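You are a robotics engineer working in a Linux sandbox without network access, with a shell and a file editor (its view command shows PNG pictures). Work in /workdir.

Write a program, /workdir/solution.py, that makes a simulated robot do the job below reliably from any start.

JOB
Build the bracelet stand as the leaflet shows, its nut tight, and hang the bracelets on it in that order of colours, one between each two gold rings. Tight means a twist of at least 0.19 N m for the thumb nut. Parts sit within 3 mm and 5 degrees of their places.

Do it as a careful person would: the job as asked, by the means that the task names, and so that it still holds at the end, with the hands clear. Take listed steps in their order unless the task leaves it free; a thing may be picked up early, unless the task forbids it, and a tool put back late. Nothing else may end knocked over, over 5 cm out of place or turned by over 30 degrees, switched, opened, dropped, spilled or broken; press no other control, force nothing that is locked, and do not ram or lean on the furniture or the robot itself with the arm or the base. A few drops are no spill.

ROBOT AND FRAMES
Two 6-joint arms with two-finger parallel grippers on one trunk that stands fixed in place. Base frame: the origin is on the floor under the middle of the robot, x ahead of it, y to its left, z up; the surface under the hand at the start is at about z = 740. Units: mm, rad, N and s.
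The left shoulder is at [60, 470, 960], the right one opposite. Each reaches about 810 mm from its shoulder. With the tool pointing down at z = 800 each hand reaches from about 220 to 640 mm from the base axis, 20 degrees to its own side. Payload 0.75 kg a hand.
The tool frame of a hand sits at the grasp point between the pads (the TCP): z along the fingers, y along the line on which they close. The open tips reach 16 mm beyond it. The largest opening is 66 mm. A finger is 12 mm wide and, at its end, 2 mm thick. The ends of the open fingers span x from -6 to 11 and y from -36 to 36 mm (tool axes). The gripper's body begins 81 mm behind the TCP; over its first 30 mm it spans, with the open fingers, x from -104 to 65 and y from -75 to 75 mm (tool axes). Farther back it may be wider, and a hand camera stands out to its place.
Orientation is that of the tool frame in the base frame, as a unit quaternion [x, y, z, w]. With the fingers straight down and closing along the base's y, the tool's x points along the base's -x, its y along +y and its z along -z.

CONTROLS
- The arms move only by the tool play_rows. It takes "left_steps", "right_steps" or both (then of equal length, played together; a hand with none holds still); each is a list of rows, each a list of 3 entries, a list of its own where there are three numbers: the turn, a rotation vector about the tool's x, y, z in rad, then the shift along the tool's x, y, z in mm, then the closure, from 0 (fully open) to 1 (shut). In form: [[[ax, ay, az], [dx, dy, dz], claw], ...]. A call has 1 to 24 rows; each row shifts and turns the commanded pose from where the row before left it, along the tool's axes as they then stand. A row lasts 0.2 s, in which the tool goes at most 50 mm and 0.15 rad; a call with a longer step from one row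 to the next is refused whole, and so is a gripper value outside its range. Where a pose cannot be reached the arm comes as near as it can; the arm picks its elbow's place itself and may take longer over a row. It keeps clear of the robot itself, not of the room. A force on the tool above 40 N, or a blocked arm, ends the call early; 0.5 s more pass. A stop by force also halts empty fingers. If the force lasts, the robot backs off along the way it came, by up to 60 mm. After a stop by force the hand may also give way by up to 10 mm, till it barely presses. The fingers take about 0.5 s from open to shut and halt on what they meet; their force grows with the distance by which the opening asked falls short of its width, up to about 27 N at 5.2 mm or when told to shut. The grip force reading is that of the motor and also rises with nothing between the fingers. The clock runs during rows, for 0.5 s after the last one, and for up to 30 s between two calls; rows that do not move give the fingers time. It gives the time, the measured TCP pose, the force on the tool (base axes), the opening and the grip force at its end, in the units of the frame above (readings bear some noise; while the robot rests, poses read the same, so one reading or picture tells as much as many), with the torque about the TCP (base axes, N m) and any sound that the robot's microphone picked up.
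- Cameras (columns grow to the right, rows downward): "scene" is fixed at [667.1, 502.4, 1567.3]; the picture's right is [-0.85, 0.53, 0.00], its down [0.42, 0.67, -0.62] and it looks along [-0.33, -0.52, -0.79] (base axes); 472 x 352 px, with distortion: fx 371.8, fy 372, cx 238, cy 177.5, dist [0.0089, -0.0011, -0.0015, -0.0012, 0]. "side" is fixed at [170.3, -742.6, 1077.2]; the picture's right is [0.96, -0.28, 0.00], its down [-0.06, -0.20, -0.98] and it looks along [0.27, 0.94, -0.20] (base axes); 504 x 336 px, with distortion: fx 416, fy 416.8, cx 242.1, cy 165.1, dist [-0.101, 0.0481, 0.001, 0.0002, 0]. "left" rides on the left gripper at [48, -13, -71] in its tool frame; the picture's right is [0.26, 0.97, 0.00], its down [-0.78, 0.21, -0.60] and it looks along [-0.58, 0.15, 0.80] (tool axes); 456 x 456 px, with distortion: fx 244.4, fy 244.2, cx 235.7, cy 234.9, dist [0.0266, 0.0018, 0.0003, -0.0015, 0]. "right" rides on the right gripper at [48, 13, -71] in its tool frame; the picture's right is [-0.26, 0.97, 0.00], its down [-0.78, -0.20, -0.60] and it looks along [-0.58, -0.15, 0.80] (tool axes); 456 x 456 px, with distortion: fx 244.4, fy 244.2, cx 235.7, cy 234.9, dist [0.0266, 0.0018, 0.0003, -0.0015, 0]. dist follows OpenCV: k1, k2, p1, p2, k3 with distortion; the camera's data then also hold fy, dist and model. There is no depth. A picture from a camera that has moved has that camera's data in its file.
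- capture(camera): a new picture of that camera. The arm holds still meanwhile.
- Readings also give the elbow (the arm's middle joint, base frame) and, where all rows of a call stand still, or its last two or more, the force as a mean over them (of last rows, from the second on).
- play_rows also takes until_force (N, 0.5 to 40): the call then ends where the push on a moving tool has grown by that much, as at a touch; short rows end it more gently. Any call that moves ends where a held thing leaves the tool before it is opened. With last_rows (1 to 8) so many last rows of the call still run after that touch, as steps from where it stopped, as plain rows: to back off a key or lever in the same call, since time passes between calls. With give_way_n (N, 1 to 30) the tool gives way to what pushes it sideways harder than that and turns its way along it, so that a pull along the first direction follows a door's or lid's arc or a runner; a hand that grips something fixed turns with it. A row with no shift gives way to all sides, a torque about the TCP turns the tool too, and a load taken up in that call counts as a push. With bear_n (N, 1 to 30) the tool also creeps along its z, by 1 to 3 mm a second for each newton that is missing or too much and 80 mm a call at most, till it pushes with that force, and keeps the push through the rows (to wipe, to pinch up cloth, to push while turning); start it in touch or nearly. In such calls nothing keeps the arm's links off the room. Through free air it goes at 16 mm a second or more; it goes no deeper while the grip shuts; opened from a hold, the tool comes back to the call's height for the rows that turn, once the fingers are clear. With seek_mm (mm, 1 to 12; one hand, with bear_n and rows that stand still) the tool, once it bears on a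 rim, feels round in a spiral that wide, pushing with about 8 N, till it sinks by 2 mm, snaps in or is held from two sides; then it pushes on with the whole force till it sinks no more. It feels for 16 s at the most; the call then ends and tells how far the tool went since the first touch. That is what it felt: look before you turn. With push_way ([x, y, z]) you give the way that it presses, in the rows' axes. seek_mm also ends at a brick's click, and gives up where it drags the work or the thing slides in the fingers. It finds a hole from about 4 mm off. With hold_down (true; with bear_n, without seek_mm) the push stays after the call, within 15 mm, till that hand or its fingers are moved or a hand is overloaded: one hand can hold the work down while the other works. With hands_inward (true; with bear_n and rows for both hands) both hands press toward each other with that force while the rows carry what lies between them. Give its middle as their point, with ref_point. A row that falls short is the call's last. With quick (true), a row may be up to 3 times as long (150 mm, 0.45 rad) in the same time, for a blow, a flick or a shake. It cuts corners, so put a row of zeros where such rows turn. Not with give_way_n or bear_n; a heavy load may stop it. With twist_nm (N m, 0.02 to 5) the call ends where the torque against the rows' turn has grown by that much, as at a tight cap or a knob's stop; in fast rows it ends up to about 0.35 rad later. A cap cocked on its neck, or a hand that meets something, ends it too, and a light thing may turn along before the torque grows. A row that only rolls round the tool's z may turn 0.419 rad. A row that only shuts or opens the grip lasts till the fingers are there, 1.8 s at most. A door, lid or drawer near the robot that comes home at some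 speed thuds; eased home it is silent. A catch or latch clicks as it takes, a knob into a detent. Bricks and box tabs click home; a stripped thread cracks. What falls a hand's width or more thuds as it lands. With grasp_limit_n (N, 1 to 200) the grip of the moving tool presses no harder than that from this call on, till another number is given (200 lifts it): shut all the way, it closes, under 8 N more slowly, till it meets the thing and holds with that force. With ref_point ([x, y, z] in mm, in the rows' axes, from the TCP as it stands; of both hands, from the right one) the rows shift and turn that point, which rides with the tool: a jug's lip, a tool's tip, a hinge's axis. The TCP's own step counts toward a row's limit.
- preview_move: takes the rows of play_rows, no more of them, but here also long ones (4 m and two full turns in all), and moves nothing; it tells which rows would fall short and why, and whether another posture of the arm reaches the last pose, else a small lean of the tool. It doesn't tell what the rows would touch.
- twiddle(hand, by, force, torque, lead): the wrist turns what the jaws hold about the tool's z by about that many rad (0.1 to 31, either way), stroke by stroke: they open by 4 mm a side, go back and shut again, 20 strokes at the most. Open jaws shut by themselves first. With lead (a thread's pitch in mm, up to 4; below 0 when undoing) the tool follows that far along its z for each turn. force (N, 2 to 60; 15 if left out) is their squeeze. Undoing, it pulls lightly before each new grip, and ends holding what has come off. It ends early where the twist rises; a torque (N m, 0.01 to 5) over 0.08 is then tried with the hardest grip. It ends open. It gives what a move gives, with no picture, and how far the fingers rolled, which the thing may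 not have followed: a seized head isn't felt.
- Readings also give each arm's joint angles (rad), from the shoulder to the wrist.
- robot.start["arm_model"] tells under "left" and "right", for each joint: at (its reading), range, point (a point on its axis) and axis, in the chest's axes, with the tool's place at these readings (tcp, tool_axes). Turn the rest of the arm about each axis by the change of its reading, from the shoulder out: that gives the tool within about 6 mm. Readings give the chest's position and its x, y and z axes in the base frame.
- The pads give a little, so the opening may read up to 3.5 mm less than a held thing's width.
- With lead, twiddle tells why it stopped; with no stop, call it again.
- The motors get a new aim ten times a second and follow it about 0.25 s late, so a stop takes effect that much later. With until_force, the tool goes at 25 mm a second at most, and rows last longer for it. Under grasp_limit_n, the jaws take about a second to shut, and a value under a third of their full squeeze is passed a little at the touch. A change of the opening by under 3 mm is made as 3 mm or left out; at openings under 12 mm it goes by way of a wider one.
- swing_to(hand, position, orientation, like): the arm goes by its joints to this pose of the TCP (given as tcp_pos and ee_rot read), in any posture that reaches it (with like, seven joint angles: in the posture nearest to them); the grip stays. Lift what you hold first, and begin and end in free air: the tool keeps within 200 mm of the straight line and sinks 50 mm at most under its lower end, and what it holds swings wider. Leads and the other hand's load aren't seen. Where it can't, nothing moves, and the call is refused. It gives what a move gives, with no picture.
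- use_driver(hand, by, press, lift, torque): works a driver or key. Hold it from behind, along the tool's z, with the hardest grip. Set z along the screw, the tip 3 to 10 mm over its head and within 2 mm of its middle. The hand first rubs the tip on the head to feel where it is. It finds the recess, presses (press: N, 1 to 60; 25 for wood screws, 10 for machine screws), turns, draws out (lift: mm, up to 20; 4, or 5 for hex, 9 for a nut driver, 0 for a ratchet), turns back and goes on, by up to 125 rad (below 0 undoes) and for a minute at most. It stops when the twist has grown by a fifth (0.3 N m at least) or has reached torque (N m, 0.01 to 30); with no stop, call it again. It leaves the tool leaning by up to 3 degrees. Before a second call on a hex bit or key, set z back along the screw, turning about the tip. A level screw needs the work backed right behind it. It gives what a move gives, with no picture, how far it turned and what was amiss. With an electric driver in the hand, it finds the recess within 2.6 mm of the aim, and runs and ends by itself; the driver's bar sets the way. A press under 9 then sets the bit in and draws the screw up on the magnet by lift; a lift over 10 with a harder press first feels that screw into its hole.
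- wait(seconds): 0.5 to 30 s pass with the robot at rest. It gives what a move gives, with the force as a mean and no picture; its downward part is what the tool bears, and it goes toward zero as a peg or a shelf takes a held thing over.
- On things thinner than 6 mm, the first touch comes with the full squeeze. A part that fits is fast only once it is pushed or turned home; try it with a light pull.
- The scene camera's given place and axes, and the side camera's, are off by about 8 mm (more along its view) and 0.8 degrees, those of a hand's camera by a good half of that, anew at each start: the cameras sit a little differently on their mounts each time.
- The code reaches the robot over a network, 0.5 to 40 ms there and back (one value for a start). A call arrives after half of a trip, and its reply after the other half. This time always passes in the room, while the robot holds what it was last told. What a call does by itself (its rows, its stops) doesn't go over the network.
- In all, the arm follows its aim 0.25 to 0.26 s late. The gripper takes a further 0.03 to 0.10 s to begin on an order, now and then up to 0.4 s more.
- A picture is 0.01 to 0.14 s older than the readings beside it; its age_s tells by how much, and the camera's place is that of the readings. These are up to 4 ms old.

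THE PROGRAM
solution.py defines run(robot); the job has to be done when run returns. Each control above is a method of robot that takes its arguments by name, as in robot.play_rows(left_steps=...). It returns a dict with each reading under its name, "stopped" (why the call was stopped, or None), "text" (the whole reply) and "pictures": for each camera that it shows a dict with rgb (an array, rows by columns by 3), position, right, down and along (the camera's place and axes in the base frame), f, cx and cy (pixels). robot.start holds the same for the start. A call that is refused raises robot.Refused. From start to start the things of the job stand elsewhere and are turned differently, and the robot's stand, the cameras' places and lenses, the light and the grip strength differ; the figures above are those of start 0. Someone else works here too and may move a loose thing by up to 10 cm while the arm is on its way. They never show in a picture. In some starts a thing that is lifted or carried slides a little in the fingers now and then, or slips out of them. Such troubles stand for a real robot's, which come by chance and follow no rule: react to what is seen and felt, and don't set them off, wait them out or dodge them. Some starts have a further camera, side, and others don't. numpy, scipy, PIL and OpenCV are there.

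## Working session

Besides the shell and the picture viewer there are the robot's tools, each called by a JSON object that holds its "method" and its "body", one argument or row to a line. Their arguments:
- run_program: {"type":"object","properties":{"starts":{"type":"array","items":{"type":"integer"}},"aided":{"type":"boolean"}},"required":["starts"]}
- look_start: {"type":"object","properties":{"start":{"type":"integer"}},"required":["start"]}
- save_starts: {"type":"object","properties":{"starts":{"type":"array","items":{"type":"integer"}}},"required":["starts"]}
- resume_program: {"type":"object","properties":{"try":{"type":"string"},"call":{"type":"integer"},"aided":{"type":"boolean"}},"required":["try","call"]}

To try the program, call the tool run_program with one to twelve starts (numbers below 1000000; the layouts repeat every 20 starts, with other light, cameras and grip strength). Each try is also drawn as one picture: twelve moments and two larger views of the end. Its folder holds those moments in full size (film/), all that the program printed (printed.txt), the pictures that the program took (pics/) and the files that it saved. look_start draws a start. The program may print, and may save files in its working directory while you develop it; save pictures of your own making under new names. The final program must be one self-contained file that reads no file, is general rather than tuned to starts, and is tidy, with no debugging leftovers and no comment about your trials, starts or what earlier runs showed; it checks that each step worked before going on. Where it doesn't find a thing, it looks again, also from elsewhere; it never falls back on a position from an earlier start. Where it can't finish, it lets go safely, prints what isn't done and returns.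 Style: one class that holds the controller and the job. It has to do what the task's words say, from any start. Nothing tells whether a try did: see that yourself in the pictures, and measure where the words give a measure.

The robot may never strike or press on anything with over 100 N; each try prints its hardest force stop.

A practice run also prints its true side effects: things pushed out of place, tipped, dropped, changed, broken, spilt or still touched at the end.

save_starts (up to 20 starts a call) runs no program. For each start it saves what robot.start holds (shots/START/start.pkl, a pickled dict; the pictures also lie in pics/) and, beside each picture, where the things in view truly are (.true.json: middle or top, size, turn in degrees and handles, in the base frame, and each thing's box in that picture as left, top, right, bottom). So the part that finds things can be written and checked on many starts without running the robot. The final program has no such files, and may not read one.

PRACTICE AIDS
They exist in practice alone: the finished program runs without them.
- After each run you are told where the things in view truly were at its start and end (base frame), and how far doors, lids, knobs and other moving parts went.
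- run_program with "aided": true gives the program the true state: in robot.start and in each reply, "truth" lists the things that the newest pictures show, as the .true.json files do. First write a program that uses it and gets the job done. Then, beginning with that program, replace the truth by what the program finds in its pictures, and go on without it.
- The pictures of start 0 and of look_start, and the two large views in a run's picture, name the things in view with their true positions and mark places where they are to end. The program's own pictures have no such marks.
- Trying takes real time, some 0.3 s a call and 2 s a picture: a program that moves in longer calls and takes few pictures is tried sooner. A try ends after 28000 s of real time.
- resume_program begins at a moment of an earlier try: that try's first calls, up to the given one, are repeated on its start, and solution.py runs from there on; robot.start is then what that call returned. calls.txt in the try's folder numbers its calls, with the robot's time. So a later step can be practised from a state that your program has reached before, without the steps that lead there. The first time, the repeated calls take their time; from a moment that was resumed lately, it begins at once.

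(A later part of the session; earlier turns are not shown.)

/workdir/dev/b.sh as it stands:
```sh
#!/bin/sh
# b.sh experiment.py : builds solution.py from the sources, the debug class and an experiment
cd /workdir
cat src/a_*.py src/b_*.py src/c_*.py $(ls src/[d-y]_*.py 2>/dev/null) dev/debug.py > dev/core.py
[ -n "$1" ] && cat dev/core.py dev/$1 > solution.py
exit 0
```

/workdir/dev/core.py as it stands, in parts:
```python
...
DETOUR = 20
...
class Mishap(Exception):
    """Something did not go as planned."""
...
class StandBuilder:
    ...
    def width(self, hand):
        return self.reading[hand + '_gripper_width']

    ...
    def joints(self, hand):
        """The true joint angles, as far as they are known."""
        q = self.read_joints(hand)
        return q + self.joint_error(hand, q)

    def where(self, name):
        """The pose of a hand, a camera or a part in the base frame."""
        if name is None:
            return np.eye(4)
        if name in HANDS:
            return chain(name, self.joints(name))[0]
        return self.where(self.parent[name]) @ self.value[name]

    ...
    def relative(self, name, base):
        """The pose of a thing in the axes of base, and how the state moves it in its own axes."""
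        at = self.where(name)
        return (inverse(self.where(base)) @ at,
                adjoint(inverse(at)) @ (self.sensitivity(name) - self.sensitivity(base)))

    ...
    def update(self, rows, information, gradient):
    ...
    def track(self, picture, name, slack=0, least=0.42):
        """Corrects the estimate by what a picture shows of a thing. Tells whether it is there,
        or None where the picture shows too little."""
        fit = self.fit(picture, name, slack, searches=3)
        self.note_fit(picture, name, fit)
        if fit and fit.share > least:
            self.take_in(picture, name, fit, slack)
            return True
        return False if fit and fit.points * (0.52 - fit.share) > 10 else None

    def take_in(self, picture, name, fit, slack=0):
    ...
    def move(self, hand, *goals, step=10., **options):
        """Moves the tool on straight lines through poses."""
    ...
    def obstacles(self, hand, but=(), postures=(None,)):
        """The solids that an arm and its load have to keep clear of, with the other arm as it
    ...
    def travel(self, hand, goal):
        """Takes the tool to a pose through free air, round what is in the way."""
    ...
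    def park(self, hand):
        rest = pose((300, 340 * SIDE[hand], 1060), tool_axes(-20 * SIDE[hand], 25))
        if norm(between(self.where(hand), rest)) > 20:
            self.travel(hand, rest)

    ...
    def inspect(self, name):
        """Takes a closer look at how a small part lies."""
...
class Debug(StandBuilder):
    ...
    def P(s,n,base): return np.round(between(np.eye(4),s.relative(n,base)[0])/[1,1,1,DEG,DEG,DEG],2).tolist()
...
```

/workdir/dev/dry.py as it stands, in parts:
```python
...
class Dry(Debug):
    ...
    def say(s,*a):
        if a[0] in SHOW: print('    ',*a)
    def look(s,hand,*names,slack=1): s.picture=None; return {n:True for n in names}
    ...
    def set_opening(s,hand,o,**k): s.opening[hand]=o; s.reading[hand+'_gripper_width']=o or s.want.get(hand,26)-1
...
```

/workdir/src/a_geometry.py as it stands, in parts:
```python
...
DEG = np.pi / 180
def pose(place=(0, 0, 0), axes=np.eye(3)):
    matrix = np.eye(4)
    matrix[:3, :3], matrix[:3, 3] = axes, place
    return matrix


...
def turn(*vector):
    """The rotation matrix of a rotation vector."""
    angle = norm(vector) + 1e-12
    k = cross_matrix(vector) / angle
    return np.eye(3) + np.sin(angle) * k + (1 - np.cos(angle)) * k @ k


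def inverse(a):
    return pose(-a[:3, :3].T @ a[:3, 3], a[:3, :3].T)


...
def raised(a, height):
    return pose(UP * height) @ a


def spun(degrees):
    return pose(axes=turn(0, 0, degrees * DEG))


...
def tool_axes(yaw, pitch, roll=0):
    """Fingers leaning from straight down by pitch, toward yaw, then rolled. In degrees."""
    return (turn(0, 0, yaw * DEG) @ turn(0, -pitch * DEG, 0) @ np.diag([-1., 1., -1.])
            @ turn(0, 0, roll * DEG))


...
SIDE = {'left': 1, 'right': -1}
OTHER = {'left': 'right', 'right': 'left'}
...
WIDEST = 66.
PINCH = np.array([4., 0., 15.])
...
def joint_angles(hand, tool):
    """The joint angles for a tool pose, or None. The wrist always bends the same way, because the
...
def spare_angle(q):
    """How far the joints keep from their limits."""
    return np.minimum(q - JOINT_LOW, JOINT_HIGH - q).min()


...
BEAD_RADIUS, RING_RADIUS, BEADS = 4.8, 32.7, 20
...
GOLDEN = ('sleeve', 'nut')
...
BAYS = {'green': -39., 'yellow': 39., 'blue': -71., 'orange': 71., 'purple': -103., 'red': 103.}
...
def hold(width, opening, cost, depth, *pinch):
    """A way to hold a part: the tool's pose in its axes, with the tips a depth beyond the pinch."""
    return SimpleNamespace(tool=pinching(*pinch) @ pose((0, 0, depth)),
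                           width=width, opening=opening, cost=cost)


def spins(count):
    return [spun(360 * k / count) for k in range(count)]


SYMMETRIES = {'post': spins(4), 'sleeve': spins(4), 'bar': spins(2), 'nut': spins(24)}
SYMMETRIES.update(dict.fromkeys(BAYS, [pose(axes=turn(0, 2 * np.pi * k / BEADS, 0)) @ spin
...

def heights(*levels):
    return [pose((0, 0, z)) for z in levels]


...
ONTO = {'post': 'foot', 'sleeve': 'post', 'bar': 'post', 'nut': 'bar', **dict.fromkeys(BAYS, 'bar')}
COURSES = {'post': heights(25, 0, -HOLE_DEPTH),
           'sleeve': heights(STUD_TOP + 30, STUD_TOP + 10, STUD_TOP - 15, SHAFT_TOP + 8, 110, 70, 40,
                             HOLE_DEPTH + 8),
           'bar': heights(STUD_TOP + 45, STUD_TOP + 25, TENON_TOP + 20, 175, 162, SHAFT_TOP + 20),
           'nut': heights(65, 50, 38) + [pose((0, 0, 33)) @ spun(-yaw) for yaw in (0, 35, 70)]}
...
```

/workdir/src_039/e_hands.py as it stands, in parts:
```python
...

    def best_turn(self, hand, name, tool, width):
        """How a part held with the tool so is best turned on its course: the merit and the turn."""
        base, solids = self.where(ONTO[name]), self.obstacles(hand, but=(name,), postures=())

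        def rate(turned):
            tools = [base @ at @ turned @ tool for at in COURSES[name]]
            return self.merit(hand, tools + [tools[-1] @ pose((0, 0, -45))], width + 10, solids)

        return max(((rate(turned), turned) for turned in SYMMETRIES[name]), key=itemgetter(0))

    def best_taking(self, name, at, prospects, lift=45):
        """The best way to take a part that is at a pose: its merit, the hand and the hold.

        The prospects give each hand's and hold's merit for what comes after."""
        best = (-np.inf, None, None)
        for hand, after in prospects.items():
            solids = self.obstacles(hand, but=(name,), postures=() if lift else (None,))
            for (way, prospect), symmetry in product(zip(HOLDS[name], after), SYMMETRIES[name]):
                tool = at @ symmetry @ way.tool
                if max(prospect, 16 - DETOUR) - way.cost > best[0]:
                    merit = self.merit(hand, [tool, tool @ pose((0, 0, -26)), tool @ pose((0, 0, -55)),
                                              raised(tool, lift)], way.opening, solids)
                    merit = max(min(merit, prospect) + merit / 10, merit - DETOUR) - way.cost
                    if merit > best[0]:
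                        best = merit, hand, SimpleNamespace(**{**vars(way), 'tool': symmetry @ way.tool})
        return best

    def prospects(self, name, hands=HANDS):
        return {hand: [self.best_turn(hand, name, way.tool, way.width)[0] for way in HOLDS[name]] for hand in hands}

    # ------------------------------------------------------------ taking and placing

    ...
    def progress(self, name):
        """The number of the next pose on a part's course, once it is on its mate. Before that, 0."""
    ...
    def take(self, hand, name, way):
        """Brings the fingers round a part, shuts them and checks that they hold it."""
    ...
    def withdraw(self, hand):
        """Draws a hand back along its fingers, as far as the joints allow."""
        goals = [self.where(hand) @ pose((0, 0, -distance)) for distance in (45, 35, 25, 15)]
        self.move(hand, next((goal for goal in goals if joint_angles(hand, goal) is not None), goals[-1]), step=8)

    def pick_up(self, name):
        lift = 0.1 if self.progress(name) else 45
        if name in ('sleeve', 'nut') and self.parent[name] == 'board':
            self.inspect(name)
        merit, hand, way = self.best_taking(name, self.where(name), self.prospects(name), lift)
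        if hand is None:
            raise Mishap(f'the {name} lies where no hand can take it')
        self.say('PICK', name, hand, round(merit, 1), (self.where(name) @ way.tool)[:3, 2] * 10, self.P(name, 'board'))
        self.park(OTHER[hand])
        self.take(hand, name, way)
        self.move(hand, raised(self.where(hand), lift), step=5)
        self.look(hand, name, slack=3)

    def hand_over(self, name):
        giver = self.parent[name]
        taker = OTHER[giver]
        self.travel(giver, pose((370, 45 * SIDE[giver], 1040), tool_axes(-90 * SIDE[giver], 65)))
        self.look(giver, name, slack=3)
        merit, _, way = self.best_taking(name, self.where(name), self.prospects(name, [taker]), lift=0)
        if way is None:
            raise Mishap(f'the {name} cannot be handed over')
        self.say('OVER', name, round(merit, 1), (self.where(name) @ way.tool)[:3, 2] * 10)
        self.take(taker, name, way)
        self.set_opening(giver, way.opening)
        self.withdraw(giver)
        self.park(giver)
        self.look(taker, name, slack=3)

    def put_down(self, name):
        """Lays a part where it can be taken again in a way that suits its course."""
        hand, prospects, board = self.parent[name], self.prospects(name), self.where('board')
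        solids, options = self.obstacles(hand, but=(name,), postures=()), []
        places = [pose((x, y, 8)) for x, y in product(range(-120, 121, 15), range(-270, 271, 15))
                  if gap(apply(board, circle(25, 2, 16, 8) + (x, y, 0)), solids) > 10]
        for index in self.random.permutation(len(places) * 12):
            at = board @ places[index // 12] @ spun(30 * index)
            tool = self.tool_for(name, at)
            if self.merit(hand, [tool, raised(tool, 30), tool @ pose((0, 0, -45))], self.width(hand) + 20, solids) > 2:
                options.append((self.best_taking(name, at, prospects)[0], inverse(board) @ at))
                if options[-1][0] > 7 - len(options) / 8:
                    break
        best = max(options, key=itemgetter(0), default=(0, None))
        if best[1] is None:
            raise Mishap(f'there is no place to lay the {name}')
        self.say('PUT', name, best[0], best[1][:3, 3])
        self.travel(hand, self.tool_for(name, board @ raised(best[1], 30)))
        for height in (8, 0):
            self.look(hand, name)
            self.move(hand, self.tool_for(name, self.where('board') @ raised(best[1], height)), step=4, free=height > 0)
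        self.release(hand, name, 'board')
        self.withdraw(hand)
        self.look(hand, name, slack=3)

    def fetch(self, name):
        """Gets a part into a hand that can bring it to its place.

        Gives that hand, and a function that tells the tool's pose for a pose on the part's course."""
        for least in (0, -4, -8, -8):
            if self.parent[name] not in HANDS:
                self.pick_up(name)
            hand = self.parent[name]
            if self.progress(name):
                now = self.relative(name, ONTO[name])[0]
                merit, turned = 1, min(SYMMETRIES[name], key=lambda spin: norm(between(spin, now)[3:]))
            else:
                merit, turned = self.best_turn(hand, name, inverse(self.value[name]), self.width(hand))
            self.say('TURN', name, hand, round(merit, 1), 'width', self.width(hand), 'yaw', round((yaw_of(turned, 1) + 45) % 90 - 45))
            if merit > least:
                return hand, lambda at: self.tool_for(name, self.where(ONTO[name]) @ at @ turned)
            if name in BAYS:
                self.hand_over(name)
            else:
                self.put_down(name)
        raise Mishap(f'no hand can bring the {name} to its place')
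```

```bash
cd /workdir; cat dev/dry.py; cat dev/zones.py
```

```text
import sys,json,glob
exec(open('/workdir/dev/core.py').read())
def truth(s):
    T={}
    for f in glob.glob(f'/workdir/shots/{s}/**/*.true.json',recursive=True):
        d=json.load(open(f)); d=d if isinstance(d,list) else d.get('things',d)
        for o in d: T[o['name']]=o
    return T
def true_rest(T,n,B):
    o=T[n]; p=np.array(o['centre'])-B; tilt=o.get('tilt',0)*DEG
    bey=board_edge(*p[:2]); out=np.array([np.sign(p[0]),0,0] if bey==abs(p[0])-140 else [0,np.sign(p[1]),0])
    return pose(p,turn(*np.cross(UP,out)*tilt))@spun(o['yaw'])
class Dry(Debug):
    def __init__(s,start):
        st=pickle.load(open(f'/workdir/shots/{start}/start.pkl','rb')); s.out=[]
        super().__init__(SimpleNamespace(start=st)); s.reading=dict(st); s.TT=truth(start); s.rows=0; s.want={}
        B=np.array(s.TT['bracelet board']['centre']); B[2]=752
        s.add('board',pose(B),spread(1,1),None,SHAPES['board']); s.site=s.where('board')
        for n,p in ON_BOARD.items(): s.add(n,pose(p),spread(1,1),'board',SHAPES[n])
        for n,t in (('sleeve','square sleeve'),('nut','thumb nut')): s.add(n,true_rest(s.TT,t,B),spread(1,1),'board',SHAPES[n])
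        for n,y in zip(('blue','red','green','yellow','purple','orange'),SLOTS): s.add(n,pose((RACK_X,y,40)),RACKED,'board',SHAPES[n])
    def mark(s,n): pass
    def say(s,*a):
        if a[0] in SHOW: print('    ',*a)
    def look(s,hand,*names,slack=1): s.picture=None; return {n:True for n in names}
    def spot(s,p,n): return True
    def take(s,hand,name,way): s.want[hand]=way.width; super().take(hand,name,way)
    def set_opening(s,hand,o,**k): s.opening[hand]=o; s.reading[hand+'_gripper_width']=o or s.want.get(hand,26)-1
    def grip_nut(s,hand,*a):
        s.value['nut'][2,3]=28; s.want[hand]=26; super().grip_nut(hand,*a)
    def follow(s,hand,path,free=True,**o):
        s.rows+=len(path); q=path[-1]*JOINT_SIGNS[hand]; s.reading[hand+'_joint angles']=np.insert(q,2,0)
        if 'twist_nm' in o: raise Mishap('torque grew')
    def recover(s,t): raise t
    def T(s,n=None): return ''
    def insert(s,hand,name,tool,mouth): s.move(hand,tool(raised(mouth,4)),tool(raised(mouth,-5)))
SHOW=('TROUBLE','NO OBSERVER','PUT','PICK','TURN','OVER','STROKE')
if __name__=='__main__':
  for st in map(int,sys.argv[1:]):
    b=Dry(st); t=time.process_time(); print('start',st,b.site[:3,3])
    try:
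        for h in HANDS: b.park(h)
        b.steps() if not os.environ.get("SL") else (b.mount("post"),b.mount("sleeve"))
    except Mishap as e: print('  FAILED',e)
    print('  rows',b.rows,'cpu %.0f'%(time.process_time()-t))
__n=__name__; __name__='x'; exec(open('/workdir/dev/dry.py').read()); SHOW=()
st,name=int(sys.argv[1]),sys.argv[2]; b=Dry(st)
for n in ('post','sleeve','bar') if name=='nut' else ('post',): b.settle(n)
pro=b.prospects(name); solids=b.obstacles('left',but=(name,),postures=()); B=b.where('board'); half=13.2 if name=='nut' else 16
rng=np.random.default_rng(0)
xs=range(*eval(sys.argv[3])); ys=range(*eval(sys.argv[4]))
print('x/y '+''.join('%4d'%y for y in ys))
for x in xs:
    row=''
    for y in ys:
        yaw=rng.uniform(0,90); g=list(resting_poses(x,y,11 if name=='nut' else 16,[0 if name=='nut' else yaw]))
        at=min(g,key=lambda g:norm(g[0][:2,3]-(x,y)))[0]
        if at[2,2]>.99: at[:2,3]=x,y
        if gap(apply(B@at,SHAPES[name].points[SHAPES[name].points[:,2]>0]),solids)<0: row+='   .'; continue
        m=b.best_taking(name,B@at,pro)[0]; row+='%4d'%m if m>-99 else '   X'
    print('%4d'%x+row,flush=True)
```

```bash
cd /workdir; sed -i "s/        if 'twist_nm' in o: raise Mishap('torque grew')/        s.reading['stopped']='torque grew' if 'twist_nm' in o else None\n        if 'twist_nm' in o: raise Mishap('torque grew')/" dev/dry.py; cd v; (python ../dev/dry.py 0 1 2 3 4 5 6 7 8 9 > dryA0.txt 2>&1 & python ../dev/dry.py 10 11 12 13 14 15 16 17 18 19 > dryB0.txt 2>&1; wait); grep -c PICK dryA0.txt dryB0.txt; grep -h "FAILED\|rows" dry?0.txt | tr '\n' ' '; cd ..; python - <<'E'
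s=open('src/a_geometry.py').read()
a=s.index("SYMMETRIES = {"); b=s.index("def heights(")
s=s[:a]+'''def either_way_up(turns):
    return turns + [turned @ pose(axes=turn(0, np.pi, 0)) for turned in turns]


SYMMETRIES = {'post': spins(4), 'sleeve': either_way_up(spins(4)), 'bar': either_way_up(spins(2)),
              'nut': spins(24)}
SYMMETRIES.update(dict.fromkeys(BAYS, [pose(axes=turn(0, 2 * np.pi * k / BEADS, 0)) @ spin
                                       for k in range(BEADS) for spin in spins(2)]))

# The holds that cost most are for parts that have fallen over.
HOLDS = {
    'post': [hold(25, 45, abs(pitch - 62) / 5, 3, (0, 0, 62), 45, pitch) for pitch in (62, 52, 72)]
    + [hold(18, opening, 3 + (z - 62) / 10 + abs(pitch - 68) / 6 + (40 - opening) / 4, 3, (0, 0, z), 0, pitch)
       for z in (62, 85, 115) for pitch in (62, 75, 90, 115, 45) for opening in (40, 27)],
    'sleeve': [hold(32, opening, abs(pitch - 52) / 8 + (52 - opening) / 4, 1, (0, 0, z), 0, pitch)
               for pitch in (52, 60, 44, 72, 84, 25, 0) for opening, z in ((52, 1), (42, 1), (40, 4))]
    + [hold(45, opening, 4 + abs(pitch - 52) / 8 + (62 - opening) / 4, 4, (0, 0, z), 45, pitch)
       for pitch in (52, 60, 72, 84, 38) for opening, z in ((62, 2), (54, 4))]
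    + [hold(6.4, 17, 2, 0, (0, 12.8 * side, 3), 0, pitch) for pitch in (0, 15) for side in (1, -1)],
    'bar': [hold(40, 62 - (pitch - 32) / 2, (pitch - 32) / 4, 6, (0, 39 * side, 0), 0, pitch, roll)
            for pitch in (32, 40, 46) for side in (1, -1) for roll in (90, -90)],
    'nut': [hold(26, opening, abs(pitch - 48) / 8 + (44 - opening) / 4, 3, (0, 0, z), 0, pitch)
            for opening, z in ((44, 3), (36, 3), (33, 5.5)) for pitch in (48, 56, 38, 70, 84, 29, 20, 0)]
    + [hold(26, 36, 8, 1, (0, 0, 2), 0, pitch) for pitch in (130, 150, 180)],
}
HOLDS.update(dict.fromkeys(BAYS, [hold(9.6, 30, 0, 4, (-RING_RADIUS, 0, 0), 0, 90)] + [
    hold(9.6, 24, 12, depth, (-RING_RADIUS, 0, 0), yaw, pitch)
    for yaw in (60, 90, 115) for pitch, depth in ((90, 2), (60, 0.5), (120, 0.5))]))

# Where no hold fits as it is, the tool leans sideways, and the part turns as the fingers shut.
LEANS = [pose(PINCH, turn(angle * DEG, 0, 0)) @ pose(-PINCH) for angle in (10, -10, 20, -20)]


'''+s[b:]
open('src/a_geometry.py','w').write(s)

s=open('src/e_hands.py').read()
a=s.index("    def best_turn("); b=s.index("    def prospects(")
s=s[:a]+'''    def best_turn(self, hand, name, tool, width):
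        """How a part held with the tool so is best turned on its course: the merit and the turn."""
        base, solids = self.where(ONTO[name]), self.obstacles(hand, but=(name,), postures=())
        if name in BAYS and abs(tool[1, 2]) > 0.5:
            return -np.inf, None

        def rate(turned):
            tools = [base @ at @ turned @ tool for at in COURSES[name]]
            return self.merit(hand, tools + [tools[-1] @ pose((0, 0, -45))], width + 10, solids)

        return max(((rate(turned), turned) for turned in SYMMETRIES[name]), key=itemgetter(0))

    def best_taking(self, name, at, prospects, lift=45, postures=(), leans=(np.eye(4),)):
        """The best way to take a part that is at a pose: its merit, the hand and the hold.

        The prospects give each hand's and hold's merit for what comes after. The other arm counts
        only in the postures given."""
        best = (-np.inf, None, None)
        for hand, after in prospects.items():
            solids = self.obstacles(hand, but=(name,), postures=postures)
            for (way, prospect), symmetry, lean in product(zip(HOLDS[name], after), SYMMETRIES[name], leans):
                if max(prospect, 16 - DETOUR) - way.cost > best[0]:
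                    tool = at @ symmetry @ way.tool @ lean
                    merit = self.merit(hand, [tool, tool @ pose((0, 0, -26)), tool @ pose((0, 0, -55)),
                                              raised(tool, lift)], way.opening, solids)
                    merit = max(min(merit, prospect) + merit / 10, merit - DETOUR) - way.cost
                    if merit > best[0]:
                        best = merit, hand, SimpleNamespace(**{**vars(way), 'tool': inverse(at) @ tool})
        return best

'''+s[b:]
a=s.index("    def pick_up("); b=s.index("    def put_down(")
s=s[:a]+'''    def pick_up(self, name):
        lift, at = 0.1 if self.progress(name) else 45, self.relative(name, 'board')[0]
        if name in GOLDEN and at[2, 3] < 12 and at[2, 2] > 0.7:
            self.inspect(name)
        task = name, self.where(name), self.prospects(name), lift
        merit, hand, way = self.best_taking(*task)
        if way is None:
            merit, hand, way = self.best_taking(*task, leans=LEANS)
        if way is None:
            raise Mishap(f'the {name} lies where no hand can take it')
        self.say('PICK', name, hand, round(merit, 1), (self.where(name) @ way.tool)[:3, 2] * 10, self.P(name, 'board'))
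        self.park(OTHER[hand])
        self.take(hand, name, way)
        self.move(hand, raised(self.where(hand), lift), step=5)
        self.look(hand, name, slack=3)

    def hand_over(self, name):
        """Passes a part to the other hand, holding it out so that it can be taken well."""
        giver, taker = self.parent[name], OTHER[self.parent[name]]
        side, prospects, offers = SIDE[giver], self.prospects(name, [taker]), []
        for roll, yaw, pitch in product((0, 90, -90, 45, -45, 160), (90, 45), (65, 90, 35)):
            tool = pose((370, 45 * side, 1040), tool_axes(-yaw * side, pitch, roll * side))
            q = joint_angles(giver, tool)
            if q is not None and spare_angle(q) > 0.1:
                offers.append((self.best_taking(name, tool @ self.value[name], prospects, 0, [q])[0], tool))
                if offers[-1][0] > 4:
                    break
        self.park(taker)
        self.travel(giver, max(offers, key=itemgetter(0))[1])
        self.look(giver, name, slack=3)
        merit, _, way = self.best_taking(name, self.where(name), prospects, 0, [self.joints(giver)])
        if way is None:
            raise Mishap(f'the {name} cannot be handed over')
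        self.say('OVER', name, round(merit, 1), len(offers), (self.where(name) @ way.tool)[:3, 2] * 10)
        self.take(taker, name, way)
        self.set_opening(giver, min(self.width(giver) + 20, WIDEST))
        self.withdraw(giver)
        self.park(giver)
        self.look(taker, name, slack=3)

'''+s[b:]
s=s.replace('''        """Lays a part where it can be taken again in a way that suits its course."""''','''        """Lays a small part where it can be taken again in a way that suits its course. Tells
        whether there is such a place."""''')
s=s.replace("at = board @ places[index // 12] @ spun(30 * index)\n","at = board @ places[index // 12] @ spun(30 * index) @ self.random.choice(SYMMETRIES[name])\n")
s=s.replace("""            raise Mishap(f'there is no place to lay the {name}')
""","""            return False
""")
s=s.replace("""        self.withdraw(hand)
        self.look(hand, name, slack=3)

    def fetch""","""        self.withdraw(hand)
        self.look(hand, name, slack=3)
        return True

    def fetch""")
s=s.replace("""            if name in BAYS:
                self.hand_over(name)
            else:
                self.put_down(name)
""","""            if name not in GOLDEN or not self.put_down(name):
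                self.hand_over(name)
""")
open('src/e_hands.py','w').write(s)
E
sh dev/b.sh; cd v; (python ../dev/dry.py 0 1 2 3 4 5 6 7 8 9 > dryA1.txt 2>&1 & python ../dev/dry.py 10 11 12 13 14 15 16 17 18 19 > dryB1.txt 2>&1; wait); grep -h "FAILED\|rows" dry?1.txt | tr '\n' ' '; for x in A B; do diff <(grep -v rows dry${x}0.txt) <(grep -v rows dry${x}1.txt); done | cut -c1-120 | head -70
```

```text
Still running in the background as job /tmp/bash_jobs.1000/644a2cedab8c (pid 5821).
```

```bash
cd /workdir/v; cat /tmp/bash_jobs.1000/644a2cedab8c/stdout; echo; grep -h "FAILED\|rows\|start" dry?1.txt | tr '\n' ' '; ps aux | grep dry.py | head -3; env | grep -i thread
```

```text
dryA0.txt:103
dryB0.txt:101
  rows 2114 cpu 63   rows 2200 cpu 52   rows 2216 cpu 74   rows 2099 cpu 53   rows 2225 cpu 72   rows 2161 cpu 37   rows 1927 cpu 46   rows 2143 cpu 53   rows 2079 cpu 71   rows 2264 cpu 77   rows 2211 cpu 75   rows 2112 cpu 60   rows 2114 cpu 61   rows 2093 cpu 58   rows 2101 cpu 57   rows 2087 cpu 46   rows 2152 cpu 38   rows 2111 cpu 62   rows 1961 cpu 66   rows 2123 cpu 63 
agent     6065  0.0  0.0   4320  2664 ?        S    09:04   0:00 grep dry.py
```

```bash
cat /tmp/bash_jobs.1000/644a2cedab8c/rc 2>/dev/null; tail -40 /tmp/bash_jobs.1000/644a2cedab8c/stdout; ps aux | grep -i python | head; du -sh /workdir/runs; wc -l /workdir/src/*.py
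```

```text
dryA0.txt:103
dryB0.txt:101
agent     6090  0.0  0.0   4320  2764 ?        S    09:05   0:00 grep -i python
770M	/workdir/runs
   494 /workdir/src/a_geometry.py
   285 /workdir/src/b_pictures.py
   515 /workdir/src/c_core.py
   218 /workdir/src/d_find.py
   204 /workdir/src/e_hands.py
   307 /workdir/src/f_job.py
  2023 total
```

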